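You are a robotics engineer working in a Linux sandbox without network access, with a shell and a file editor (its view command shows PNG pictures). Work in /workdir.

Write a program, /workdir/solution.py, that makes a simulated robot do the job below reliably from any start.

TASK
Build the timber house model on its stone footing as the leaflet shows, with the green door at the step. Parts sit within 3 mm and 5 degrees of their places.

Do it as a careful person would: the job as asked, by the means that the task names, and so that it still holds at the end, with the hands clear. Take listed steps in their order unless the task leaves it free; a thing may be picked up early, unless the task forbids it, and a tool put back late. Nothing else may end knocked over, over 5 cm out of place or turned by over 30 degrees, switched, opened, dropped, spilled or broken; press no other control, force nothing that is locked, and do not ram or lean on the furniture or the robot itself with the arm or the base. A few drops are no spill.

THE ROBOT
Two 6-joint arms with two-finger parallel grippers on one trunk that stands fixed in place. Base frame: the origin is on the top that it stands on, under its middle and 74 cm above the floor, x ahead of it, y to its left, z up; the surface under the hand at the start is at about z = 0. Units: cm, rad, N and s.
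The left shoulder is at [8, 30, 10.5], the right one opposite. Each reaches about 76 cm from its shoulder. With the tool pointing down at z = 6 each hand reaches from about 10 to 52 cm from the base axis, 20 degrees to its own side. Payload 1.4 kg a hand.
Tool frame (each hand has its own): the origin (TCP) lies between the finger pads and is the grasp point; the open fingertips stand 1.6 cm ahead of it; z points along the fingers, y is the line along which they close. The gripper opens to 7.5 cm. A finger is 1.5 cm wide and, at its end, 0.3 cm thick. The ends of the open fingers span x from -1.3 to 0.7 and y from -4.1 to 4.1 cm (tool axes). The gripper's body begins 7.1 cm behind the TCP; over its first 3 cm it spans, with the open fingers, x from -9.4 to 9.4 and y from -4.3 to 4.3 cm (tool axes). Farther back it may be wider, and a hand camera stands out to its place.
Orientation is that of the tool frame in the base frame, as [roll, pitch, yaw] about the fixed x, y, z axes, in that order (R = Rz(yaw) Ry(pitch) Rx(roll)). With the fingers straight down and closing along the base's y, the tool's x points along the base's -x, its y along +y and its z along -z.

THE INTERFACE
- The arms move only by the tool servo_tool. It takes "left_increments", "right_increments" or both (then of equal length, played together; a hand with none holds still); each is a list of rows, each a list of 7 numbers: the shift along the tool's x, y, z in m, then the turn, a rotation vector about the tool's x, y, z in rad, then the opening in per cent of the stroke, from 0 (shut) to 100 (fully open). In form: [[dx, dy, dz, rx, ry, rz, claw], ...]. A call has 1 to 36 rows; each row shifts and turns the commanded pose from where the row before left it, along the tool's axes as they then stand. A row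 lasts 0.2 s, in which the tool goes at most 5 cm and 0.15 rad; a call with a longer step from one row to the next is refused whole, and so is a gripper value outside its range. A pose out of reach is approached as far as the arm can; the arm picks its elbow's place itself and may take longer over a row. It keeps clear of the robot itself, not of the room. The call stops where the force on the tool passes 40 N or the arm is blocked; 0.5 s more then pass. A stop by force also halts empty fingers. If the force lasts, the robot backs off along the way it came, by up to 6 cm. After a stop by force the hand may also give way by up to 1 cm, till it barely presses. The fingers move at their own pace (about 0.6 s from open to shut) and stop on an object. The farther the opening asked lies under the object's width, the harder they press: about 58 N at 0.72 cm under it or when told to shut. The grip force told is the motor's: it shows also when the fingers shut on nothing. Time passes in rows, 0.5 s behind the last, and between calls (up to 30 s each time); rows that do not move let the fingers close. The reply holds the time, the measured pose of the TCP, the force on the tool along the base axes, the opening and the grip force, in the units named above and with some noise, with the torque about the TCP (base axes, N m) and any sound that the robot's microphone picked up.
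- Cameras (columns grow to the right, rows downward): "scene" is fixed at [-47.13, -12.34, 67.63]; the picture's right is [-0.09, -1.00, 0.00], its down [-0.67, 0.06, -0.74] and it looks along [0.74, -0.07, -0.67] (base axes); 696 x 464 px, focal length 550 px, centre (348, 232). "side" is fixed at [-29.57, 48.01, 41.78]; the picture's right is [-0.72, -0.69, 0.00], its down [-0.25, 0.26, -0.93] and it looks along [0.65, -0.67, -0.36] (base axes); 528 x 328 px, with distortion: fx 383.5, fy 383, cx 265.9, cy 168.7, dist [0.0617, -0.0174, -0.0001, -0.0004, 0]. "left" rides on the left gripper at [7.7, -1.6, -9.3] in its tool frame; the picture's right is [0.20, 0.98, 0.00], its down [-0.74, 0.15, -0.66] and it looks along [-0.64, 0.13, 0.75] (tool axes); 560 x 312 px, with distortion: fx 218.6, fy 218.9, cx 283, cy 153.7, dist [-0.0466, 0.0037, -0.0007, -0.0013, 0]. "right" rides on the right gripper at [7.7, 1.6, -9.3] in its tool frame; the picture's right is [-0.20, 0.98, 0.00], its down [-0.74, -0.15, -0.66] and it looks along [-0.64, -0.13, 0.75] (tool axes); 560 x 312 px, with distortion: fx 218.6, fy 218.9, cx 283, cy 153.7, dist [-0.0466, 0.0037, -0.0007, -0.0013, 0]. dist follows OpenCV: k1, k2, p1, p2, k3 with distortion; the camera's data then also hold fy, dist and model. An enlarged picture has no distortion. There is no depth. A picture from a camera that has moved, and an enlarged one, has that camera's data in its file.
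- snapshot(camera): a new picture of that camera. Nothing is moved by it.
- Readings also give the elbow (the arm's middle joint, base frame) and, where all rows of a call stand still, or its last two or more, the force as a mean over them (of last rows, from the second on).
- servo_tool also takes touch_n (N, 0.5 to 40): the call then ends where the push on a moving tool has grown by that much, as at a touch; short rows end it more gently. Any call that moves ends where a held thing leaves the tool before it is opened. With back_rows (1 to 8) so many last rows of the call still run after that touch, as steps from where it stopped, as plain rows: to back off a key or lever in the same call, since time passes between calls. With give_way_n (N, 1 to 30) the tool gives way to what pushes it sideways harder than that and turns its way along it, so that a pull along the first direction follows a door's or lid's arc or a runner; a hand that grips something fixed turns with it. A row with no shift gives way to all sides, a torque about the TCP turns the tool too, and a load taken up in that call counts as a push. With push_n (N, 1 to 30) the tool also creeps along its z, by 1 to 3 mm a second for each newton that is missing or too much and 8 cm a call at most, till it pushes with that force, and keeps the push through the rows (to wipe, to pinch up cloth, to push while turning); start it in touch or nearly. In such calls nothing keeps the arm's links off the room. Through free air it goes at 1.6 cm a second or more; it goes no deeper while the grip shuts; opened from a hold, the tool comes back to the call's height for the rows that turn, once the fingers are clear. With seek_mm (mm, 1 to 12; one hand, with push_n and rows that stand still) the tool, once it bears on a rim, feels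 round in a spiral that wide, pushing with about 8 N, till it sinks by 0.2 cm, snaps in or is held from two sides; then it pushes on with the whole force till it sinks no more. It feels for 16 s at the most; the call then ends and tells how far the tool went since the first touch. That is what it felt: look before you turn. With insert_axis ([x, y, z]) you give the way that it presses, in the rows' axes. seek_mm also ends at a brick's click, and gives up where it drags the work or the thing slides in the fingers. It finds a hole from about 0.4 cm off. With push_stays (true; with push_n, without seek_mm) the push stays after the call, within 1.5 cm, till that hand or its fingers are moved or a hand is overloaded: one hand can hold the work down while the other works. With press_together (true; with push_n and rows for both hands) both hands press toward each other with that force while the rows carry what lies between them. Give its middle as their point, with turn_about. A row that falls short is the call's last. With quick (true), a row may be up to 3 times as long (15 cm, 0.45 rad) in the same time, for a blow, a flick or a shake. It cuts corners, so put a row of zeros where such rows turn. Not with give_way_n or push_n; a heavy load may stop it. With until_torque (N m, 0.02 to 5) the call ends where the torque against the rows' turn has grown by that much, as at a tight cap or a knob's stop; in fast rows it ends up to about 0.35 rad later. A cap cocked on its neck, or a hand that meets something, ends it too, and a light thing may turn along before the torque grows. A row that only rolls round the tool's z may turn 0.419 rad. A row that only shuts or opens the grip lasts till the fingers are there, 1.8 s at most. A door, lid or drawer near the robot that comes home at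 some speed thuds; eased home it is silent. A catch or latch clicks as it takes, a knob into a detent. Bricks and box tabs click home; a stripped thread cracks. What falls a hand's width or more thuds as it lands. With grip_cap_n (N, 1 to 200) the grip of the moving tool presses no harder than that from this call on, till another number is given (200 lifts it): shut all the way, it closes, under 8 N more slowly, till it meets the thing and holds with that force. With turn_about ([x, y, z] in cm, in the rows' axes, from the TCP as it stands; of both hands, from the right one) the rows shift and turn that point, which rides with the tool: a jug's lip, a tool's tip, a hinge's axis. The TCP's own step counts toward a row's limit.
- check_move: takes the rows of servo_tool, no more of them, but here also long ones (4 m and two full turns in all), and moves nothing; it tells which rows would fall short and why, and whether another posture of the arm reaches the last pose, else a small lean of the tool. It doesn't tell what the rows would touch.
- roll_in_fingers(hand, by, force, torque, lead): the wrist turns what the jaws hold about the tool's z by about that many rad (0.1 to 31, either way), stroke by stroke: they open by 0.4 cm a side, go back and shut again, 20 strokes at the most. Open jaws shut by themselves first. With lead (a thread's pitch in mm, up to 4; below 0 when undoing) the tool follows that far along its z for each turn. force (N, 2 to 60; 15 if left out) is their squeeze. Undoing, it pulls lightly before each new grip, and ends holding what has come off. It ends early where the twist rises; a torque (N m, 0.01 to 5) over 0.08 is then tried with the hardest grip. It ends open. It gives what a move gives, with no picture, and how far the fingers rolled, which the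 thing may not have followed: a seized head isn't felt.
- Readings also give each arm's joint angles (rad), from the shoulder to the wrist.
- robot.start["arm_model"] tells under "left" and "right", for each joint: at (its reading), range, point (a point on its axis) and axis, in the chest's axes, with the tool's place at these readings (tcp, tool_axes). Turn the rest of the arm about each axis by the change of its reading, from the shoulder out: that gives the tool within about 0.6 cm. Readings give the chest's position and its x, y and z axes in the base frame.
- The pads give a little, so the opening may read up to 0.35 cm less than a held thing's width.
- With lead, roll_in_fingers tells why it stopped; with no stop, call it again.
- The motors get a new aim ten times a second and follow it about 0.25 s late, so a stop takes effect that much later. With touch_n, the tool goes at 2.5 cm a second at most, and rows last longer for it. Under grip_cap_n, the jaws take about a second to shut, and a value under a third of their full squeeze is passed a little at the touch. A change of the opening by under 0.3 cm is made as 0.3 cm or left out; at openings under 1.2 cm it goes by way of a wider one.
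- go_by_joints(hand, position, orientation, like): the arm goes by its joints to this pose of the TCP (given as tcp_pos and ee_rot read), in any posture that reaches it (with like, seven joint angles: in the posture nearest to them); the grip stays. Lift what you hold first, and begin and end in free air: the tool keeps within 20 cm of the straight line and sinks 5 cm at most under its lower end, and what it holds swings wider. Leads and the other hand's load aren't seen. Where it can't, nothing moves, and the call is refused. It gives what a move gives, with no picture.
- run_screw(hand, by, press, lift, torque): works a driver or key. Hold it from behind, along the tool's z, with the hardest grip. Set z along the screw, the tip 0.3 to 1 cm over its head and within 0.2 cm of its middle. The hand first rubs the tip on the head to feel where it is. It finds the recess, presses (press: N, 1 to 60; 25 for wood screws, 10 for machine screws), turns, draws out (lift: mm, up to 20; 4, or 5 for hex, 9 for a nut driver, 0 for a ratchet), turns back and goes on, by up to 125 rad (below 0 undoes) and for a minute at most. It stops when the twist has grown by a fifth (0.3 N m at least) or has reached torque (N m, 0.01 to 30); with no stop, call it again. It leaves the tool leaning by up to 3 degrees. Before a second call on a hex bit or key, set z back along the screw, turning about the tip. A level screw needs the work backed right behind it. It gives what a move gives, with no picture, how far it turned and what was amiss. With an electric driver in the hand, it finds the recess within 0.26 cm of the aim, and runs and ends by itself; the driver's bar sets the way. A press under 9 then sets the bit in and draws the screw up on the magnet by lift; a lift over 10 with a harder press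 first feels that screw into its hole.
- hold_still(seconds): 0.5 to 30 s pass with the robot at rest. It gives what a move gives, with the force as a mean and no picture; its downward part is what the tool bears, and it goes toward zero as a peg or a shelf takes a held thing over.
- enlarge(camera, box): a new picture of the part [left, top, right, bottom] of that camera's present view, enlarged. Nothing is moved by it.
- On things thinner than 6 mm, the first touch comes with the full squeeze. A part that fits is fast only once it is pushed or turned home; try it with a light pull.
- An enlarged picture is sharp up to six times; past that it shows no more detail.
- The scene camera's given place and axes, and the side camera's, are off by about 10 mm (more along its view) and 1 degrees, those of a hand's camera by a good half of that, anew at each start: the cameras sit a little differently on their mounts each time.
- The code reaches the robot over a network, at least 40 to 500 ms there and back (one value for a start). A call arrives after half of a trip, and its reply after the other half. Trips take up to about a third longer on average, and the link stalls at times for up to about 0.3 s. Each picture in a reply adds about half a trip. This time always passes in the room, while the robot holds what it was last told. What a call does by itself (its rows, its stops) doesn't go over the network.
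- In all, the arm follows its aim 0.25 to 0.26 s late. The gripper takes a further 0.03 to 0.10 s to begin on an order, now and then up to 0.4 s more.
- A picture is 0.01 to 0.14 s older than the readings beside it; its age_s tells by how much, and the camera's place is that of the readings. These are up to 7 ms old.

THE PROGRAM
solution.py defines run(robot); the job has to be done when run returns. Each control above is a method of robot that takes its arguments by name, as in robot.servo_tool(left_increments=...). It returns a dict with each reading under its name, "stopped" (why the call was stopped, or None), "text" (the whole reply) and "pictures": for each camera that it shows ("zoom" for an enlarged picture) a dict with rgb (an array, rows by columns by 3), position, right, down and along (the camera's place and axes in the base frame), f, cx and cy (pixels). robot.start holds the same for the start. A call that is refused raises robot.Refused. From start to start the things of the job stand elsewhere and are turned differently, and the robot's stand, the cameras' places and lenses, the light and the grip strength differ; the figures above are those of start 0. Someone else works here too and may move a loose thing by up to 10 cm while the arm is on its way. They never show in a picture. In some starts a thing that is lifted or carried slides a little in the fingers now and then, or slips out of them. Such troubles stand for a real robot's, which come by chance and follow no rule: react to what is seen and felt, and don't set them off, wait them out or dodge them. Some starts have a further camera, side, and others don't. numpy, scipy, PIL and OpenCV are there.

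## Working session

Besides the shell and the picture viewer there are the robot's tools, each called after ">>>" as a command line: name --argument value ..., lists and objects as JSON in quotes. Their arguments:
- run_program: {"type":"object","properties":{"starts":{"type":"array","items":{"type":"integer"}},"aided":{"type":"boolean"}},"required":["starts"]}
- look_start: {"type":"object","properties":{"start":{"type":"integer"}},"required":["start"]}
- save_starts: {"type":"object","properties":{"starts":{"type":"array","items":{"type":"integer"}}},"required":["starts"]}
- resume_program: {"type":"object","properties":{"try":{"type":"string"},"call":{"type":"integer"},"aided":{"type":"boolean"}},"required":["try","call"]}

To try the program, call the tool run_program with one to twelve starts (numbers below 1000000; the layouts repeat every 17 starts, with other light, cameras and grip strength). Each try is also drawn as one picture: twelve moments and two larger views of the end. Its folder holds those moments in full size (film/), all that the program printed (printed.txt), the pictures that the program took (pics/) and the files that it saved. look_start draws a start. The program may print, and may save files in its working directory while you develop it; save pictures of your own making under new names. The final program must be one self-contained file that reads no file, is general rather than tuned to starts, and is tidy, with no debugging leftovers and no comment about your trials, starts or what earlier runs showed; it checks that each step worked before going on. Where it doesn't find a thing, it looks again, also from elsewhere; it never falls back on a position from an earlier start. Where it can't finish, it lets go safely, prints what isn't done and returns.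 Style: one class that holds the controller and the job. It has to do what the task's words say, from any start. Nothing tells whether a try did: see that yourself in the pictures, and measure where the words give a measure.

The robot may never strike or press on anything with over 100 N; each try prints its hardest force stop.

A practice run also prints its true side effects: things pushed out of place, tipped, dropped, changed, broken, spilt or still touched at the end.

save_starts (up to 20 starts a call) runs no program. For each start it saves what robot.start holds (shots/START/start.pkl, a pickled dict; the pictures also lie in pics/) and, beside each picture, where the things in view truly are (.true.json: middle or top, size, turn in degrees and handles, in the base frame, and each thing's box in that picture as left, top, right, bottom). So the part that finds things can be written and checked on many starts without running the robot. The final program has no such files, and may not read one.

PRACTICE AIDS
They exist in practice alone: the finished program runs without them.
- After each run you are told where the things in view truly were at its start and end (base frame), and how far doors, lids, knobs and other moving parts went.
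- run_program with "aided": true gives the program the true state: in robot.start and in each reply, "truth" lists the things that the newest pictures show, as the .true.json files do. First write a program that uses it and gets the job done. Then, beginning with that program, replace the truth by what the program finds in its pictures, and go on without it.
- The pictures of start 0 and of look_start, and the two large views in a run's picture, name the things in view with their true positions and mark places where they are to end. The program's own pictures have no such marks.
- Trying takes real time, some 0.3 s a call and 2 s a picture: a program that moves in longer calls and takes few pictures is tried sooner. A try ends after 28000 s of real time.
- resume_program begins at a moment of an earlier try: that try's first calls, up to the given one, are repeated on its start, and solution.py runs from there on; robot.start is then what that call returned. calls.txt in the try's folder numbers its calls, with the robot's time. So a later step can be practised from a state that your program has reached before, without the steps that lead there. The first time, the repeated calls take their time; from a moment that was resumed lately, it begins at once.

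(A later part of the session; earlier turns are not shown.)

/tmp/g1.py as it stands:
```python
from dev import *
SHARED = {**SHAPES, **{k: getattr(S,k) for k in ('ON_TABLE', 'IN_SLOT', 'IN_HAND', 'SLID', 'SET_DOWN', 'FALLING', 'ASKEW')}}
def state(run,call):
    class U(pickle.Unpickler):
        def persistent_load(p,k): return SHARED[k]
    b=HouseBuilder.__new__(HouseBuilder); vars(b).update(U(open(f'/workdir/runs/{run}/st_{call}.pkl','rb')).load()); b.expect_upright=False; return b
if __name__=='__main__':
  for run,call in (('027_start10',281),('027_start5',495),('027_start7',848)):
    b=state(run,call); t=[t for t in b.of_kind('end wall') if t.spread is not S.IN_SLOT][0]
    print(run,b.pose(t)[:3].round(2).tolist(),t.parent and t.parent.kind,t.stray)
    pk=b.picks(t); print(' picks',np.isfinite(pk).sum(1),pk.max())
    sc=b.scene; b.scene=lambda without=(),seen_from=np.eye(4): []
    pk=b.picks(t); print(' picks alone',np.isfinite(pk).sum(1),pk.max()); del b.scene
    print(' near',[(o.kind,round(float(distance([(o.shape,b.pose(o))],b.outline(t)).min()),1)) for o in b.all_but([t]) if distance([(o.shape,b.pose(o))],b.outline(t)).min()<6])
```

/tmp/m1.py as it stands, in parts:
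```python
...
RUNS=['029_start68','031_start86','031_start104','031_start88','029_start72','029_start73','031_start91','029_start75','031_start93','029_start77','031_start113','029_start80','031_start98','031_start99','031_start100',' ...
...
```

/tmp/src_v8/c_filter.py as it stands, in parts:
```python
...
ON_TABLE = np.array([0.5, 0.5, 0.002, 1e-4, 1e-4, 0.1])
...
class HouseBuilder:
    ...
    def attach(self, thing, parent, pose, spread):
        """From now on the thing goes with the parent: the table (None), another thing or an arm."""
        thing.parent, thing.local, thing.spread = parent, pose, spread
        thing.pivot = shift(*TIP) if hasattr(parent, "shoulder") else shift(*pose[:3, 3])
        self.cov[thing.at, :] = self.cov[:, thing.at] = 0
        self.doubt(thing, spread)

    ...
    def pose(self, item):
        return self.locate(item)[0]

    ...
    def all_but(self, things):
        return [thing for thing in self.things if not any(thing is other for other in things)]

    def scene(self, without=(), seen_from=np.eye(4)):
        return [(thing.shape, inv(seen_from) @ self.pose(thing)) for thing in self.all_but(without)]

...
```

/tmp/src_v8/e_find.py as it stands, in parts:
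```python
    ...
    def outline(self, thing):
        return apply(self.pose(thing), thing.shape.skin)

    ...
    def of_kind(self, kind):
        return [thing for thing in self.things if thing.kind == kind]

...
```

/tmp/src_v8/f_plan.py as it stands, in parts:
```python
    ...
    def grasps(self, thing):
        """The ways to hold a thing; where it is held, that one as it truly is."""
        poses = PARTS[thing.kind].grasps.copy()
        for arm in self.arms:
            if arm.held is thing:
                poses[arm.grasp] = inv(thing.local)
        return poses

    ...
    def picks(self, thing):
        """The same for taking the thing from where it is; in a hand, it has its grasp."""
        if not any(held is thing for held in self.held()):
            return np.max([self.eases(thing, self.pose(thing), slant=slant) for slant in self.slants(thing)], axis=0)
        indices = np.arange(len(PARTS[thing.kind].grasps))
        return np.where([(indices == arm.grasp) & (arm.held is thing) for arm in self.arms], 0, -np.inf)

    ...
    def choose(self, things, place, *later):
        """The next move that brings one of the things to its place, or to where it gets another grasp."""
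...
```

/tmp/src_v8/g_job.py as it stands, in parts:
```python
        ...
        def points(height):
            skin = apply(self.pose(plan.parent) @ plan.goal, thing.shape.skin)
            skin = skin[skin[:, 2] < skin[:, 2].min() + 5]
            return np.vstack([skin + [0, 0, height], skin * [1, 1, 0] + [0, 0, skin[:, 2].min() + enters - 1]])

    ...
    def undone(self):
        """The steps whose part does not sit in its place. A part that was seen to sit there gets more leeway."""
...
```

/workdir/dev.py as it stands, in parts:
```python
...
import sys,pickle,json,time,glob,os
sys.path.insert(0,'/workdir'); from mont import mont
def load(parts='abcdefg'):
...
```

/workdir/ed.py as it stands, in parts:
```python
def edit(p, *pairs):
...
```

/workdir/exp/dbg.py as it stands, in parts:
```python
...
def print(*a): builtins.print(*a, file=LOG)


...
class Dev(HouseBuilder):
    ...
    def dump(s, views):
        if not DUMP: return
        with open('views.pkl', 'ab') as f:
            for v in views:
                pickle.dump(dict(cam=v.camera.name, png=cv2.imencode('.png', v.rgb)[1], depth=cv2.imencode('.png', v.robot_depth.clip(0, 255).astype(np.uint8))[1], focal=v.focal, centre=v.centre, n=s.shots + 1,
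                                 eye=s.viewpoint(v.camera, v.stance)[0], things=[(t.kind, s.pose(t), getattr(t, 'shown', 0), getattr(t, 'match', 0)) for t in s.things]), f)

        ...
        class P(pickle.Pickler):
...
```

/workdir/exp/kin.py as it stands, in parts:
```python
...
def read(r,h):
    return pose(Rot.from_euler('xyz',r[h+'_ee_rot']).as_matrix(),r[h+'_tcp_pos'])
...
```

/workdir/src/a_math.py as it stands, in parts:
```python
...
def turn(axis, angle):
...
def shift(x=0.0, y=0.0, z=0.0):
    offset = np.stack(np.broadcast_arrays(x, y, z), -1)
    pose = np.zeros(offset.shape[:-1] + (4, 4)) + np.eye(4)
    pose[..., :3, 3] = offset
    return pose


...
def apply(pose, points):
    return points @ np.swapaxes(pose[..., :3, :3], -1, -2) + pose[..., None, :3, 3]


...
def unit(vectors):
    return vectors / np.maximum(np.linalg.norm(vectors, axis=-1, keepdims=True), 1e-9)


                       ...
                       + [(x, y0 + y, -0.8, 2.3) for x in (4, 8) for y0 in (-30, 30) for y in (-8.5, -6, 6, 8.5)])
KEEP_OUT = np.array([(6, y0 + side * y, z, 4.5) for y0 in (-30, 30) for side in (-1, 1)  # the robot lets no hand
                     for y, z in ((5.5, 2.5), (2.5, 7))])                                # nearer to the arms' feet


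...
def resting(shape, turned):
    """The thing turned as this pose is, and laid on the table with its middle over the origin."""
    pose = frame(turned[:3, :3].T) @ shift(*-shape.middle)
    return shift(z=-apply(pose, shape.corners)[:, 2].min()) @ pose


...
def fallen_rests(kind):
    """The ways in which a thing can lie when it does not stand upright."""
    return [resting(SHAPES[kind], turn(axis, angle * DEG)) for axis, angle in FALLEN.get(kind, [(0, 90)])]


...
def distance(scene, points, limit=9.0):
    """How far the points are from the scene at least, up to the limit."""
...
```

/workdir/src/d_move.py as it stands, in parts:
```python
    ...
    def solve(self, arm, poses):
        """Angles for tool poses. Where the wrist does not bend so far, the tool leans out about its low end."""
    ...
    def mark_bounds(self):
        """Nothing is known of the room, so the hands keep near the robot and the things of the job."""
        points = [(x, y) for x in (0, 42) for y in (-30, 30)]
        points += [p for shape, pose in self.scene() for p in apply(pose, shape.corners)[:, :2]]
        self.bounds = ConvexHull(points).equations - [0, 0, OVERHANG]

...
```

```bash
cd /workdir; python3 - <<'E'
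import sys; sys.path.insert(0,'/workdir')
from ed import edit
edit('/workdir/src/a_math.py',
("""KEEP_OUT = np.array([(6, y0 + side * y, z, 4.5) for y0 in (-30, 30) for side in (-1, 1)  # the robot lets no hand
                     for y, z in ((5.5, 2.5), (2.5, 7))])                                # nearer to the arms' feet
""","""KEEP_OUT = np.array([(6, y0 + side * y, z, 4.8)  # the robot lets no hand come nearer to the arms' feet
                     for y0 in (-30, 30) for side in (-1, 1) for y, z in ((6, 2.5), (2.5, 7))])
"""))
E
./lg 032_start116 | tail -60; ls runs/032_start116/*.pkl | tr '\n' ' '
```

```text
post [(0.43, [2.2, -16.0]), (0.2, [3.8, -16.6]), (0.12, [19.2, -21.3]), (0.07, [0.6, -4.5]), (0.06, [16.0, -3.3])] 
       [  2.2 -16.    1. ] (19.6, [(43.5, 0.9)]) [d45] 
   study post 2 19.6 0.9 [d46] 
      grooves [0.   1.96] 
   study post 2 19.3 0.9 [d47] 
      grooves [0.   1.96] 
   study post 3 29.5 0.91 [d48] 
      grooves [0.56 2.77] 
   study post 4 42.0 0.92 [d49] 
      grooves [0.56 3.  ] 
   -> True [  2.5 -16.1   1. ] [ 0.  1. -0.] 
PLAN 12 post pick right -5.3 [  2.5 -16.1   1. ] [18.  9.  1.]  [d50 c341] 
   CHECK 18 right hand would fall short: row 18 (row 18: the arm would meet the robot's body; short by 0.8 cm and 0.0 rad; no clear posture reaches the last pose from here; it does with the tool turne
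   CHECK 18 right hand would fall short: row 18 (row 18: the arm would meet the robot's body; short by 0.8 cm and 0.0 rad; no clear posture reaches the last pose from here; it does with the tool turne
   CHECK 18 right hand would fall short: row 18 (row 18: the arm would meet the robot's body; short by 0.8 cm and 0.0 rad; no clear posture reaches the last pose from here; it does with the tool turne
TROUBLE the right arm has no free way 
=== call 348 clock 646 cpu 194 
PLAN 12 post pick right -6.8 [  2.5 -16.1   1. ] [ 9. -9.  1.]  
TROUBLE the right arm has no free way 
=== call 352 clock 681 cpu 224 
PLAN 12 post pick right -7.0 [  2.5 -16.1   1. ] [ 31. -43.   1.]  
TROUBLE the right arm has no free way 
=== call 356 clock 720 cpu 255 
PLAN 12 post pick left -1.8 [  2.5 -16.1   1. ] [20. 11. 22.] HANDOVER 
   CHECK 23 left hand would fall short: row 21, 22, 23 (row 21: the arm would meet the robot's body; short by 1.5 cm and 0.0 rad; no clear posture reaches the last pose from here) 
   CHECK 25 left hand would fall short: row 23, 24, 25 (row 23: the arm would meet the robot's body; short by 1.7 cm and 0.052 rad; no clear posture reaches the last pose from here) 
   CHECK 24 left hand would fall short: row 22, 23, 24 (row 22: the arm would meet the robot's body; short by 1.3 cm and 0.0 rad; no clear posture reaches the last pose from here) 
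TROUBLE the left arm has no free way 
=== call 363 clock 736 cpu 265 
PLAN 12 post pick left -1.7 [  2.5 -16.1   1. ] [28.  5. 21.] HANDOVER 
   CHECK 34 left hand would fall short: row 32, 33, 34 (row 32: the arm would meet the robot's body; short by 0.7 cm and 0.0 rad; no clear posture reaches the last pose from here) 
   CHECK 34 left hand would fall short: row 32, 33, 34 (row 32: the arm would meet the robot's body; short by 0.8 cm and 0.0 rad; no clear posture reaches the last pose from here) 
   CHECK 35 left hand would fall short: row 33, 34, 35 (row 33: the arm would meet the robot's body; short by 0.9 cm and 0.0 rad; no clear posture reaches the last pose from here) 
TROUBLE the left arm has no free way 
=== call 370 clock 753 cpu 274 
PLAN 12 post pick left -4.5 [  2.5 -16.1   1. ] [ 39. -15.  15.] HANDOVER 
   CHECK 34 left hand would fall short: row 32, 33, 34 (row 32: the arm would meet the robot's body; short by 0.7 cm and 0.0 rad; no clear posture reaches the last pose from here) 
   CHECK 34 left hand would fall short: row 32, 33, 34 (row 32: the arm would meet the robot's body; short by 0.8 cm and 0.017 rad; no clear posture reaches the last pose from here) 
   CHECK 34 left hand would fall short: row 32, 33, 34 (row 32: the arm would meet the robot's body; short by 0.8 cm and 0.0 rad; no clear posture reaches the last pose from here) 
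TROUBLE the left arm has no free way 
=== call 375 clock 767 cpu 284 
PLAN 12 post pick left -4.7 [  2.5 -16.1   1. ] [32. 12. 21.] HANDOVER 
   CHECK 23 left hand would fall short: row 21, 22, 23 (row 21: the arm would meet the robot's body; short by 1.8 cm and 0.035 rad; no clear posture reaches the last pose from here) 
   CHECK 24 left hand would fall short: row 22, 23, 24 (row 22: the arm would meet the robot's body; short by 1.3 cm and 0.0 rad; no clear posture reaches the last pose from here) 
   CHECK 25 left hand would fall short: row 23, 24, 25 (row 23: the arm would meet the robot's body; short by 1.3 cm and 0.0 rad; no clear posture reaches the last pose from here) 
TROUBLE the left arm has no free way 
=== call 384 clock 787 cpu 294 
PLAN 12 post pick right -5.7 [  2.5 -16.1   1. ] [23. 14.  1.]  
   CHECK 17 right hand would fall short: row 17 (row 17: the arm would meet the robot's body; short by 0.7 cm and 0.0 rad; no clear posture reaches the last pose from here; it does with the tool turne
   CHECK 17 right hand would fall short: row 17 (row 17: the arm would meet the robot's body; short by 0.7 cm and 0.0 rad; no clear posture reaches the last pose from here; it does with the tool turne
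   CHECK 17 right hand would fall short: row 17 (row 17: the arm would meet the robot's body; short by 0.7 cm and 0.0 rad; no clear posture reaches the last pose from here; it does with the tool turne
TROUBLE the right arm has no free way 
=== call 391 clock 814 cpu 315 
PLAN 12 post pick left -7.8 [  2.5 -16.1   1. ] [15.  5. 18.] HANDOVER 
   CHECK 27 left hand would fall short: row 25, 26, 27 (row 25: the arm would meet the robot's body; short by 0.8 cm and 0.017 rad; no clear posture reaches the last pose from here) 
   CHECK 27 left hand would fall short: row 25, 26, 27 (row 25: the arm would meet the robot's body; short by 1.2 cm and 0.017 rad; no clear posture reaches the last pose from here) 
   CHECK 29 left hand would fall short: row 27, 28, 29 (row 27: the arm would meet the robot's body; short by 0.9 cm and 0.017 rad; no clear posture reaches the last pose from here) 
TROUBLE the left arm has no free way 
Stopped: the left arm has no free way 
Not in place: post, window wall, end wall, end wall, door wall, plate, plate, gable, gable, ridge beam, roof, chimney 
runs/032_start116/log.pkl runs/032_start116/st_116.pkl runs/032_start116/st_132.pkl runs/032_start116/st_170.pkl runs/032_start116/st_187.pkl runs/032_start116/st_221.pkl runs/032_start116/st_238.pkl runs/032_start116/st_278.pkl runs/032_start116/st_295.pkl runs/032_start116/st_297.pkl runs/032_start116/st_300.pkl runs/032_start116/st_347.pkl runs/032_start116/st_348.pkl runs/032_start116/st_351.pkl runs/032_start116/st_352.pkl runs/032_start116/st_353.pkl runs/032_start116/st_356.pkl runs/032_start116/st_362.pkl runs/032_start116/st_363.pkl runs/032_start116/st_369.pkl runs/032_start116/st_370.pkl runs/032_start116/st_374.pkl runs/032_start116/st_375.pkl runs/032_start116/st_381.pkl runs/032_start116/st_384.pkl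 runs/032_start116/st_390.pkl runs/032_start116/st_391.pkl runs/032_start116/st_397.pkl runs/032_start116/start.pkl 
```

```bash
cd /workdir; cat > /tmp/s1.py <<'E'
import sys; sys.path.insert(0,'/tmp')
from g1 import *
b=state('032_start116',348)
for t in b.things: print(t.kind,b.pose(t)[:3,3].round(1),b.pose(t)[:3,2].round(2),t.step,t.stray)
t=[t for t in b.of_kind('post') if t.stray or b.pose(t)[2,2]<.5][0]
print(b.pose(t)); b.attempts=[]
pk=b.picks(t); print(np.isfinite(pk).sum(1),pk.max(1))
for a,p in zip(b.arms,pk):
    for i in np.argsort(-p)[:8]:
        if np.isfinite(p[i]): T=b.pose(t)@b.grasps(t)[i]; print(a.name,i,p[i].round(1),T[:3,3],T[:3,2],T[:3,0],b.solve(a,T))
E
./py /tmp/s1.py
```

```text
footing [ 28.8 -12.8   0. ] [-0.  0.  1.] None False
roof [ 65.3 -29.5  -0. ] [ 0. -0.  1.] None False
plate [ 27.8 -34.    0. ] [ 0. -0.  1.] None False
plate [ 25.  -46.1   0. ] [-0.  0.  1.] None False
ridge beam [ 41.4 -36.6  -0. ] [ 0. -0.  1.] None False
leaflet [47.   0.1 -0. ] [-0. -0.  1.] None False
rack [ 8.8  7.  -0. ] [-0. -0.  1.] None False
end wall [13.9  0.5  0.6] [-0.    0.01  1.  ] None False
window wall [10.5  4.8  0.6] [-0.  0.  1.] None False
end wall [7.1 9.1 0.6] [-0.    0.01  1.  ] None False
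door wall [ 3.6 13.4  0.6] [-0.  0.  1.] None False
gable [ 41.4 -22.2  -0. ] [0. 0. 1.] None False
gable [ 47.2 -28.5  -0. ] [-0.  0.  1.] None False
post [ 36.  -13.1   0.8] [0. 0. 1.] 1 False
post [26.2 -6.   0.8] [ 0. -0.  1.] 0 False
post [  2.5 -16.1   1. ] [ 0.98 -0.22 -0.  ] None False
post [ 21.6 -12.6   0.8] [-0.  0.  1.] 2 False
chimney [ 55.  -46.1   0. ] [0. 0. 1.] None False
[[  0.22   0.     0.98   2.51]
 [  0.98  -0.    -0.22 -16.08]
 [  0.     1.    -0.     1.  ]
 [  0.     0.     0.     1.  ]]
[0 0] [-inf -inf]
```

```bash
cd /workdir; cat /tmp/m1.py; cat exp/dbg.py; cat exp/drop.py
```

```text
import sys; sys.path.insert(0,'/tmp')
from g1 import *
import re, multiprocessing as mp
RUNS=['029_start68','031_start86','031_start104','031_start88','029_start72','029_start73','031_start91','029_start75','031_start93','029_start77','031_start113','029_start80','031_start98','031_start99','031_start100','031_start101','029_start69']
def cases():
    out=[]
    for run in RUNS:
        log=open(f'/workdir/runs/{run}/log.txt').read(); seen=set()
        for m in re.finditer(r'=== call (\d+)[^\n]*\nPLAN (\d+) ([a-z ]+) pick \w+ \S+ \[([^\]]*)\]',log):
            if m[2] in seen or m[3].endswith('wall'): continue
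            seen.add(m[2]); out.append((run,int(m[1]),m[3],np.array(m[4].split(),float)))
    return out
def setup(case,seed):
    run,call,kind,at=case; b=state(run,call); R=np.random.default_rng(seed*1000+call)
    t=min(b.of_kind(kind),key=lambda t:np.linalg.norm(b.pose(t)[:3,3]-at)); P=b.pose(t)
    for _ in range(200):
        a,d=R.uniform(0,2*np.pi),R.uniform(5,10); Q=shift(d*np.cos(a),d*np.sin(a))@P
        g=np.array(list(itertools.product(*[np.linspace(l,h,2+int((h-l)/1)) for l,h in zip(t.shape.low,t.shape.high)]))); pts=apply(Q,g)
        room=min(distance(b.scene([t]),pts).min(),np.linalg.norm(pts[:,:2],axis=1).min()-4.5)
        feet=min(np.maximum(np.abs(pts[:,0]-7)-6,np.abs(np.abs(pts[:,1])-30)-10).min(),9)
        if min(room,feet)>1: break
    else: return None
    b.attach(t,None,Q,ON_TABLE*0.1); b.mark_bounds(); return b,t,room
def one(job):
    case,seed=job; s=setup(case,seed)
    if not s: return None
    b,t,room=s; t0=time.time(); place=b.undone()[0][1]
    try: p=b.choose([t],place); r=round(float(p.worth),1)
    except RuntimeError: r=None
    near=[(o.kind,round(float(distance([(o.shape,b.pose(o))],b.outline(t)).min()),1)) for o in b.all_but([t]) if o.step is None and distance([(o.shape,b.pose(o))],b.outline(t)).min()<5]
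    return case,seed,r,b.pose(t)[:2,3].round(0),near,np.isfinite(b.picks(t)).sum(1),round(time.time()-t0,1)
if __name__=='__main__':
    jobs=[(c,s) for c in cases() for s in range(int(sys.argv[1]))]
    res=[r for r in mp.Pool(int(sys.argv[2])).map(one,jobs,1) if r]; pickle.dump(res,open('/tmp/m1.pkl','wb'))
    for k in ('post','plate','gable','ridge beam','roof','chimney'):
        rr=[r for r in res if r[0][2]==k]; print(k,len(rr),'fail',sum(r[2] is None for r in rr),'poor',sum(r[2] is not None and r[2]<-6 for r in rr))
    for r in res:
        if r[2] is None: print(r[0][:3],r[1],*r[3:])


# ======================================================================== development wrapper
import time, pickle, traceback, builtins
np.set_printoptions(precision=2, suppress=True, linewidth=200)
NAMES = {'stone footing': 'footing', 'corner post': 'post', 'wall plate': 'plate', 'house leaflet': 'leaflet'}


DUMP = False
LOG = open('log.txt', 'w', buffering=1)


def print(*a): builtins.print(*a, file=LOG)


def draw(b, view, sc=1.5):
    im = cv2.resize(view.rgb[..., ::-1].copy(), None, fx=sc, fy=sc, interpolation=cv2.INTER_CUBIC)
    if not b.things: return im
    P = b.viewpoint(view.camera, view.stance)[0]
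    e = edge_points(view, b.scene(seen_from=P), range(len(b.things)), 1)
    if len(e.points) < 2: return im
    lk, pl, _ = edge_profiles(view, e, 1); s = (lk * np.exp(-.5 * (pl / 1.1) ** 2)).max(1)
    for u, g in zip(e.pixels, s):
        cv2.circle(im, tuple(((u + .5) * sc * 8 - 4).astype(int)), 8, (0, 255, 0) if g > .35 else (0, 255, 255) if g > .12 else (255, 0, 255), -1, cv2.LINE_AA, 3)
    return im


class Spy:
    def __init__(s, robot):
        s._r, s.calls, s.truth, s.clock = robot, 0, {}, 0
        s.start, s.Refused = robot.start, robot.Refused

    def __getattr__(s, name):
        def call(**k):
            r = getattr(s._r, name)(**k); s.calls += 1; s.clock = r.get('clock', s.clock)
            if r.get('stopped'): print('   STOPPED', r['stopped'], '|', r['text'][:600].replace('\n', ' ; '))
            for word in ('thud', 'click', 'crack', 'sound', 'heard'):
                if word in r['text'].lower(): print('   SOUND', [l for l in r['text'].split('\n') if word in l.lower()]); break
            if name == 'check_move' and 'short' in r['text']: print('   CHECK', len(list(k.values())[0]), r['text'][:230])
            if name == 'servo_tool' and 'out of reach' in r['text']: print('   REACH', [l for l in r['text'].split('\n') if 'out of reach' in l])
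            if name == 'enlarge': s.seen += r.get('truth') or []
            return r
        return call
    seen = []


class Dev(HouseBuilder):
    shots, depth, surveying = 0, 0, True

    def save(s, views, tag):
        if not views: return
        ims = [cv2.resize(draw(s, v), (840, 468 if v.rgb.shape[1] == 560 else 540)) for v in views[:4]]
        ims = [np.pad(i, ((0, 540 - len(i)), (0, 0), (0, 0))) for i in ims]
        if len(ims) == 3: ims.append(0 * ims[0])
        im = np.vstack([np.hstack(ims[k:k + 2]) for k in range(0, len(ims), 2)])
        s.shots += 1; cv2.imwrite('d%03d_%s.jpg' % (s.shots, tag), im, [1, 80]); return s.shots

    def see(s, views, *a):
        HouseBuilder.see(s, views, *a)
        s.dump(views)
        if views: n = s.save(views, 'fit'); print('      [d%s c%d]' % (n, s.robot.calls), s.compare())

    def dump(s, views):
        if not DUMP: return
        with open('views.pkl', 'ab') as f:
            for v in views:
                pickle.dump(dict(cam=v.camera.name, png=cv2.imencode('.png', v.rgb)[1], depth=cv2.imencode('.png', v.robot_depth.clip(0, 255).astype(np.uint8))[1], focal=v.focal, centre=v.centre, n=s.shots + 1,
                                 eye=s.viewpoint(v.camera, v.stance)[0], things=[(t.kind, s.pose(t), getattr(t, 'shown', 0), getattr(t, 'match', 0)) for t in s.things]), f)

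    def note_groove(s, post, view, quarter, facing, darker, n):
        with open('grooves.txt', 'a') as f: builtins.print(s.shots, [t is post for t in s.things].index(True), view.camera.name, quarter, round(facing, 2), round(darker, 2), n, round(view.focal / np.linalg.norm(s.eye(view.camera, view.stance) - s.pose(post)[:3, 3]), 1), file=f)

    def try_out(s, thing, guesses, views, *a):
        s.depth += 1; out = HouseBuilder.try_out(s, thing, guesses, views, *a); s.depth -= 1
        if s.headroom < 20 and len(views) < 8 and (not s.surveying or out): print('      [d%s]' % s.save(views[-4:], 'try'), s.compare([thing]))
        return out

    def compare(s, things=None):
        """estimate against truth, relative to the footing where that was seen"""
        seen, s.robot.seen = s.robot.seen, []
        for t in seen:
            if 'footing' in t['name']: s.F = shift(*t['centre'][:2]) @ turn(2, t['yaw'] * DEG)
        if not seen or not hasattr(s, 'F'): return ''
        G = s.F @ inv(s.pose(s.things[0])); out = []
        for t in things or [getattr(s, 'current', None)]:
            c = [x for x in seen if t and NAMES.get(x['name'], x['name']) == t.kind]
            if not c: continue
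            P = G @ s.pose(t); m = (P @ [*t.shape.middle, 1])[:3]
            x = min(c[::-1], key=lambda x: np.linalg.norm(x['centre'] - m))
            sym = {'post': 360, 'chimney': 90}.get(t.kind, 180)
            out.append('err %s yaw %.0f tilt %.1f/%s' % (m - x['centre'], (np.arctan2(P[1, 0], P[0, 0]) / DEG - x['yaw'] + sym / 2) % sym - sym / 2, np.arccos(min(P[2, 2], 1)) / DEG, x['tilt']))
        return ' '.join(out)

    def survey(s):
        log, enl = [], s.enlarge

        def enlarge(camera, area):
            v = enl(camera, area); log.append(dict(cam=camera.name, tag='%d.0' % len(log), rgb=v.rgb, focal=v.focal, centre=v.centre, stances=[dict(vars(a.stance)) for a in s.arms])); return v
        s.enlarge = enlarge
        try: HouseBuilder.survey(s)
        finally:
            del s.enlarge; pickle.dump(log, open('log.pkl', 'wb')); pickle.dump(dict(s.robot.start), open('start.pkl', 'wb'))
        s.surveying = False
        print('FOUND', [(t.kind, s.pose(t)[:2, 3].round(1).tolist()) for t in s.things])

    def pick(s, plan):
        s.current = plan.thing; return HouseBuilder.pick(s, plan)

    def advance(s):
        print('=== call', s.robot.calls, 'clock %.0f cpu %.0f' % (s.robot.clock, time.process_time()))
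        s.dump_state()
        if s.robot.calls > 3000: raise KeyError('too long')
        return HouseBuilder.advance(s)

    def recover(s):
        s.dump_state()
        s.total = getattr(s, 'total', 0) + 1
        if s.total > 14: raise KeyError('too many troubles')
        return HouseBuilder.recover(s)

    def dump_state(s, name=None):
        class P(pickle.Pickler):
            def persistent_id(p, o):
                for k, v in SHARED.items():
                    if o is v: return k
        with open(name or 'st_%d.pkl' % s.robot.calls, 'wb') as f: P(f).dump({k: v for k, v in vars(s).items() if k not in ('robot', 'mishaps') and not callable(v)})

    def load_state(s, path):
        class U(pickle.Unpickler):
            def persistent_load(p, k): return SHARED[k]
        old = U(open(path, 'rb')).load(); vars(s).update(old); s.total = 0; s.mishaps = (RuntimeError, ValueError, s.robot.Refused)


SHARED = {**SHAPES, **{k: globals()[k] for k in ('ON_TABLE', 'IN_SLOT', 'IN_HAND', 'SLID', 'SET_DOWN', 'FALLING', 'ASKEW')}}
RESUME, Scenario = None, Dev


def run(robot):
    if RESUME:
        b = Scenario.__new__(Scenario); b.robot = Spy(robot); b.robot.calls = RESUME[1]
        b.load_state('/workdir/runs/%s/st_%d.pkl' % RESUME); b.unfold = lambda arm: arm.side > 0 and getattr(b, 'patch', int)()
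    else: b = Scenario(Spy(robot))
    try:
        b.work()
    except Exception:
        print(traceback.format_exc()); builtins.print(traceback.format_exc()[-150:])
    builtins.print(open('log.txt').read().strip().split('\n')[-1][:150], 'END troubles', getattr(b, 'total', 0), 'call', b.robot.calls, 'clock %.0f cpu %.0f' % (b.robot.clock, time.process_time()))


class Dropper(Dev):
    armed, fuse = None, 0

    def play(s, arm, aims, **options):
        if arm.held is not None and arm.held is s.armed and not options and np.abs(aims[-1] - arm.aim).max() > 0.02:
            if s.fuse < len(aims):
                HouseBuilder.play(s, arm, aims[:s.fuse + 1]); s.armed = None; held, arm.held = arm.held, None
                print('DROP', held.kind, s.pose(held)[:3, 3].round(1))
                s.set_gap(arm, arm.stance.gap + 0.8); s.play(arm, [arm.aim] * 3); s.set_gap(arm, 0); arm.held = held
                raise RuntimeError('dropped')
            s.fuse -= len(aims)
        HouseBuilder.play(s, arm, aims, **options)

    def seek_anyhow(s, thing, views, near, reach):
        if s.surveyed:
            s.nd = getattr(s, 'nd', 0) + 1
            s.extra = (thing, views, near, reach); s.dump_state('seek_%d.pkl' % s.nd); s.extra = None; print('   seek dump', s.nd)
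        return HouseBuilder.seek_anyhow(s, thing, views, near, reach)


class Scenario(Dropper):
    def build(s):
        for arm in s.arms: s.unfold(arm)
        s.survey(); R = np.random.default_rng(int(abs(s.pose(s.things[0])[0, 3]) * 1000)); s.verdicts = []
        for kind in R.permutation(['end wall', R.choice(['window wall', 'door wall']), 'plate', 'gable', 'ridge beam', 'roof', 'chimney']):
            kind = str(kind); thing = s.of_kind(kind)[R.integers(len(s.of_kind(kind)))]; place = next(p for k, p in STEPS if k == kind)
            s.armed, s.fuse, s.troubles, s.total, s.attempts = thing, int(R.integers(3, 22)), 0, 0, []; verdict = 'LONG'
            print('#########', kind, s.fuse)
            for k in range(16):
                try:
                    if s.troubles: s.recover()
                    print('=== call', s.robot.calls); s.dump_state(); s.review()
                    plan = s.choose([thing], place)
                    print('PLAN', plan.thing.kind, 'place' if plan.arm.held else 'pick', plan.arm.name, round(plan.worth, 1), s.pose(plan.thing)[:3, 3].round(1), 'direct' if plan.parent else plan.goal[:3, 3].round(0), 'HANDOVER' if plan.taker else '', '' if PARTS[kind].firm[plan.index] else 'MAKESHIFT')
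                    target = s.pose(plan.parent) @ plan.goal if plan.arm.held else s.pose(plan.thing)
                    s.attempts.append((plan.arm, target @ plan.grasp))
                    if not plan.arm.held: s.pick(plan)
                    elif plan.taker: s.hand_over(plan)
                    elif plan.parent and s.armed is None: verdict = 'ok'; break
                    elif plan.parent:
                        q = s.solve(plan.arm, shift(z=PARTS[kind].passes + HOVER) @ target @ plan.grasp); s.make_way(plan.arm, q); s.travel(plan.arm, q); s.fuse = 0
                        if s.armed is not None: s.armed = None; verdict = 'nodrop'; break
                    else: s.place(plan)
                    s.attempts.pop(); s.troubles = 0
                except (RuntimeError, s.robot.Refused) as trouble:
                    print('TROUBLE', trouble); s.troubles += 1
                    if s.troubles > 4 or 'not found' in str(trouble) or (s.troubles > 2 and 'no grasp' in str(trouble)): verdict = 'FAIL'; break
            s.armed = None; print('VERDICT', kind, verdict); s.verdicts.append(kind + ':' + verdict)
            with contextlib.suppress(RuntimeError): s.recover()
            with contextlib.suppress(RuntimeError): s.set_down()
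            if thing.spread is FALLING: s.remove(thing)

    def work(s):
        s.build(); print(' '.join(s.verdicts))
```

```bash
cd /workdir; for f in runs/02[2-9]*/log.txt runs/03*/log.txt; do awk -v f=$f '/^PLAN/{p=$0; if($0~/ pick /)q=$0} /slipped out/{print f, "|", q; s=1} /^   ->/{if(s)print "      ",$0; s=0}' $f; done | cut -c1-150
```

```text
(no output)
```

```bash
cd /workdir; grep -h "^TROUBLE" runs/029*/log.txt runs/031*/log.txt runs/032*/log.txt | sort | uniq -c | sort -rn; ls runs | sed 's/_start.*//' | sort | uniq -c | tail -14; grep -l "leaves\|left the\|slip" runs/0{29,31,32}*/log.txt
```

```text
     14 TROUBLE the plate is not seen in the hand
     12 TROUBLE the right arm has no free way
     12 TROUBLE the left arm has no free way
     12 TROUBLE no grasp brings the plate to its place
      8 TROUBLE the post does not go in
      7 TROUBLE the plate does not go in
      5 TROUBLE the chimney does not go in
      3 TROUBLE the end wall does not go in
      2 TROUBLE the ridge beam is not where it was
      2 TROUBLE the post is not where it was
      2 TROUBLE the plate is not where it was
      2 TROUBLE the left arm was stopped: stopped in row 7 (left hand): the held thing left the tool; the commanded pose is now the measured one
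      2 TROUBLE the door wall does not go in
      2 TROUBLE the chimney is not where it was
      1 TROUBLE the roof is not where it was
      1 TROUBLE the roof is not gripped
      1 TROUBLE the right arm was stopped: stopped in row 5 (right hand): the held thing left the tool; the commanded pose is now the measured one
      1 TROUBLE the plate is not gripped
      1 TROUBLE the left arm was stopped: stopped in row 12 (left hand): the held thing left the tool; the commanded pose is now the measured one
      1 TROUBLE the left arm was stopped: stopped in row 11 (left hand): the held thing left the tool; the commanded pose is now the measured one
      1 TROUBLE the left arm was stopped: it fell short
      1 TROUBLE the gable is not where it was
      1 TROUBLE the gable has slid in the fingers
      1 TROUBLE the footing is not where it was
      1 TROUBLE the door wall is not where it was
      1 TROUBLE the chimney is not gripped
      1 020
      1 021
      4 022
      1 023
      1 024
     12 025
      1 026
      8 027
      1 028
     12 029
      8 030
     12 031
     12 032
      1 033
runs/029_start72/log.txt
runs/029_start84/log.txt
runs/031_start88/log.txt
runs/032_start116/log.txt
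```

```bash
cd /workdir; grep -c "not seen in the hand" runs/0{29,31,32}*/log.txt | grep -v ":0"; for f in runs/029_start72 runs/029_start84 runs/031_start88 runs/032_start116; do awk -v f=$f '/^PLAN/{p=$0; if($0~/ pick /)q=$0} /^TROUBLE.*left the tool/{print f, "|", q; s=1} /^   ->/{if(s)print "      ",$0; s=0}' $f/log.txt; done | cut -c1-150; for f in runs/032*; do echo $f $(grep -c ^TROUBLE $f/log.txt) $(tail -1 $f/log.txt | cut -c1-60); done
```

```text
runs/029_start82/log.txt:14
runs/029_start72 | PLAN 13 post pick left 8.0 [14.5 48.6 -0. ] direct 
          -> True [21.9 37.6  1. ] [-0.  1. -0.]
runs/029_start84 | PLAN 13 post pick left 8.0 [19.1 53.  -0. ] direct 
          -> True [31.4 40.   0. ] [-0. -0.  1.]
runs/029_start84 | PLAN 3 ridge beam pick left 7.1 [28.9 -6.5 -0. ] direct 
          -> True [26.6 -4.5  0.6] [ 0.  1. -0.]
runs/031_start88 | PLAN 1 chimney pick left 7.3 [ 24.2 -13.5   0. ] direct 
          -> True [30.5 -7.1 -0. ] [-0.  0.  1.]
runs/032_start116 | PLAN 12 post pick right 7.9 [ -3.4 -11.9   0. ] direct 
          -> True [  2.5 -16.1   1. ] [ 0.  1. -0.]
runs/032_start102 2 The house is built.
runs/032_start110 3 The house is built.
runs/032_start112 3 The house is built.
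runs/032_start116 10 Not in place: post, window wall, end wall, end wall, door wa
runs/032_start117 3 The house is built.
runs/032_start119 5 The house is built.
runs/032_start89 1 The house is built.
runs/032_start90 1 The house is built.
runs/032_start92 0 The house is built.
runs/032_start94 0 The house is built.
runs/032_start96 1 The house is built.
runs/032_start97 0 The house is built.
```

```bash
cd /workdir; cat > /tmp/m2.py <<'E'
import sys; sys.path.insert(0,'/tmp')
from m1 import *
import m1
def cases2(kinds):
    out=[]
    for run in RUNS+['032_start116','032_start119','032_start102']:
        log=open(f'/workdir/runs/{run}/log.txt').read(); seen=set()
        for m in re.finditer(r'=== call (\d+)[^\n]*\nPLAN (\d+) ([a-z ]+) pick \w+ \S+ \[([^\]]*)\]',log):
            if m[2] in seen or m[3] not in kinds: continue
            seen.add(m[2]); out.append((run,int(m[1]),m[3],np.array(m[4].split(),float)))
    return out
def setup2(case,seed):
    run,call,kind,at=case; b=state(run,call); R=np.random.default_rng(seed*1000+call)
    t=min(b.of_kind(kind),key=lambda t:np.linalg.norm(b.pose(t)[:3,3]-at)); P=b.pose(t); F=b.pose(b.things[0]); way=unit((F-P)[:2,3])
    rests=fallen_rests(kind)
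    if kind=='post': rests=[resting(t.shape,turn(0,np.pi/2)@turn(2,k*np.pi/2)) for k in range(4)]
    for _ in range(300):
        xy=P[:2,3]+way*R.uniform(0,12)+R.normal(size=2)*5; Q=shift(*xy)@turn(2,R.uniform(0,6.3))@rests[R.integers(len(rests))]
        pts=apply(Q,t.shape.points[::3])
        room=min(distance(b.scene([t]),pts).min(),np.linalg.norm(pts[:,:2],axis=1).min()-4.5)
        feet=min(np.maximum(np.abs(pts[:,0]-6)-4,np.abs(np.abs(pts[:,1])-30)-10).min(),9)
        if min(room,feet)>0.1: break
    else: return None
    b.attach(t,None,Q,ON_TABLE*0.1); b.mark_bounds(); return b,t,min(room,feet)
def one2(job):
    case,seed=job; s=setup2(case,seed)
    if not s: return None
    b,t,room=s; t0=time.time(); place=b.undone()[0][1]; pk=b.picks(t); r=None
    if FULL or not np.isfinite(pk).any():
        try: p=b.choose([t],place); r=round(float(p.worth),1)
        except RuntimeError: r=None
    else: r=round(float(pk.max()),1)
    near=[(o.kind,round(float(distance([(o.shape,b.pose(o))],b.outline(t)).min()),1)) for o in b.all_but([t]) if distance([(o.shape,b.pose(o))],b.outline(t)).min()<5]
    return case,seed,r,(b.pose(t)@[*t.shape.middle,1])[:2].round(0),near,round(room,1),np.isfinite(pk).sum(1),round(time.time()-t0,1)
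FULL=len(sys.argv)>3
if __name__=='__main__':
    kinds=sys.argv[2].split(','); jobs=[(c,s) for c in cases2(kinds) for s in range(int(sys.argv[1]))]
    res=[r for r in mp.Pool(2).map(one2,jobs,1) if r]; pickle.dump(res,open('/tmp/m2.pkl','wb'))
    for k in kinds:
        rr=[r for r in res if r[0][2]==k]; print(k,len(rr),'fail',sum(r[2] is None for r in rr),'poor',sum(r[2] is not None and r[2]<-6 for r in rr),'time',np.mean([r[-1] for r in rr]).round(1))
    for r in [r for r in res if r[2] is None][:25]: print(r[0][:3],r[1],*r[3:])
E
time ./py /tmp/m2.py 4 "post,plate,gable,ridge beam,chimney,end wall,door wall,window wall"
```

```text
post 320 fail 50 poor 4 time 0.2
plate 152 fail 3 poor 0 time 0.2
gable 152 fail 4 poor 0 time 0.4
ridge beam 76 fail 0 poor 0 time 0.2
chimney 68 fail 0 poor 0 time 0.1
end wall 152 fail 1 poor 0 time 0.9
door wall 76 fail 5 poor 0 time 0.5
window wall 76 fail 10 poor 0 time 0.7
('029_start68', 112, 'post') 1 [13. -4.] [('footing', 4.9), ('rack', 1.1), ('end wall', 2.7)] 1.1 [0 0] 0.9
('029_start68', 112, 'post') 3 [  6. -11.] [('post', 2.4)] 2.4 [0 0] 0.4
('029_start68', 156, 'post') 0 [ 13. -21.] [('footing', 3.1)] 1.2 [0 0] 0.5
('029_start68', 204, 'post') 2 [ 0. -6.] [] 0.3 [0 0] 0.8
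('029_start68', 574, 'door wall') 3 [-8. 22.] [] 4.4 [0 0] 0.6
('031_start86', 100, 'post') 2 [26. 29.] [('footing', 2.9), ('rack', 1.4), ('end wall', 2.7)] 1.4 [0 0] 0.2
('031_start86', 144, 'post') 2 [16. 26.] [] 1.7 [0 0] 0.3
('031_start86', 460, 'door wall') 1 [46. 37.] [('footing', 3.7), ('leaflet', 0.7), ('rack', 0.5)] 0.3 [0 0] 1.2
('031_start104', 176, 'post') 0 [15. 34.] [('post', 1.7), ('post', 1.9)] 0.5 [0 0] 0.3
('031_start104', 176, 'post') 3 [17. 25.] [('footing', 3.6), ('post', 1.4), ('post', 1.9)] 1.3 [0 0] 0.3
('031_start104', 227, 'post') 1 [17. 25.] [('footing', 2.7), ('post', 2.2)] 2.1 [0 0] 0.5
('031_start104', 286, 'post') 2 [14. 24.] [] 3.0 [0 0] 0.4
('031_start104', 286, 'post') 3 [21. 20.] [('footing', 0.9), ('post', 4.5)] 0.9 [0 0] 0.4
('031_start88', 104, 'post') 3 [23. 36.] [('rack', 2.1), ('end wall', 3.2), ('window wall', 4.1), ('post', 2.7), ('post', 0.4)] 0.4 [0 0] 0.2
('031_start88', 158, 'post') 2 [24. 43.] [('rack', 3.5), ('end wall', 4.6), ('door wall', 4.6), ('post', 2.5)] 2.4 [0 0] 0.3
('031_start88', 158, 'post') 3 [28. 41.] [('rack', 1.8), ('end wall', 4.5), ('window wall', 1.0), ('end wall', 4.0), ('door wall', 4.5), ('post', 0.3)] 0.3 [0 0] 0.4
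('031_start88', 207, 'post') 1 [27. 43.] [('rack', 1.3), ('window wall', 2.6), ('end wall', 2.8), ('door wall', 3.0)] 1.3 [0 0] 0.3
('031_start88', 255, 'post') 3 [23. 24.] [('footing', 2.0)] 1.3 [0 0] 0.3
('031_start88', 610, 'plate') 1 [ 6. 11.] [] 0.5 [0 0] 0.7
('029_start72', 391, 'window wall') 0 [34. 28.] [('footing', 1.0), ('rack', 2.8), ('end wall', 4.1), ('post', 4.4), ('post', 4.1)] 1.0 [0 0] 0.7
('029_start73', 104, 'post') 3 [23. 28.] [('footing', 4.9), ('post', 1.1)] 1.1 [0 0] 0.3
('029_start73', 200, 'post') 3 [13. 27.] [] 1.6 [0 0] 0.4
('029_start73', 597, 'plate') 0 [31. -6.] [('footing', 0.7), ('ridge beam', 1.2), ('end wall', 4.6), ('gable', 3.0), ('gable', 1.5), ('post', 3.7)] 0.7 [0 0] 0.8
('029_start75', 103, 'post') 0 [16. 42.] [] 2.3 [0 0] 0.3
('029_start75', 103, 'post') 1 [18. 34.] [('post', 1.6)] 1.6 [0 0] 0.2
real	3m40.816s
user	7m6.910s
sys	0m5.156s
```

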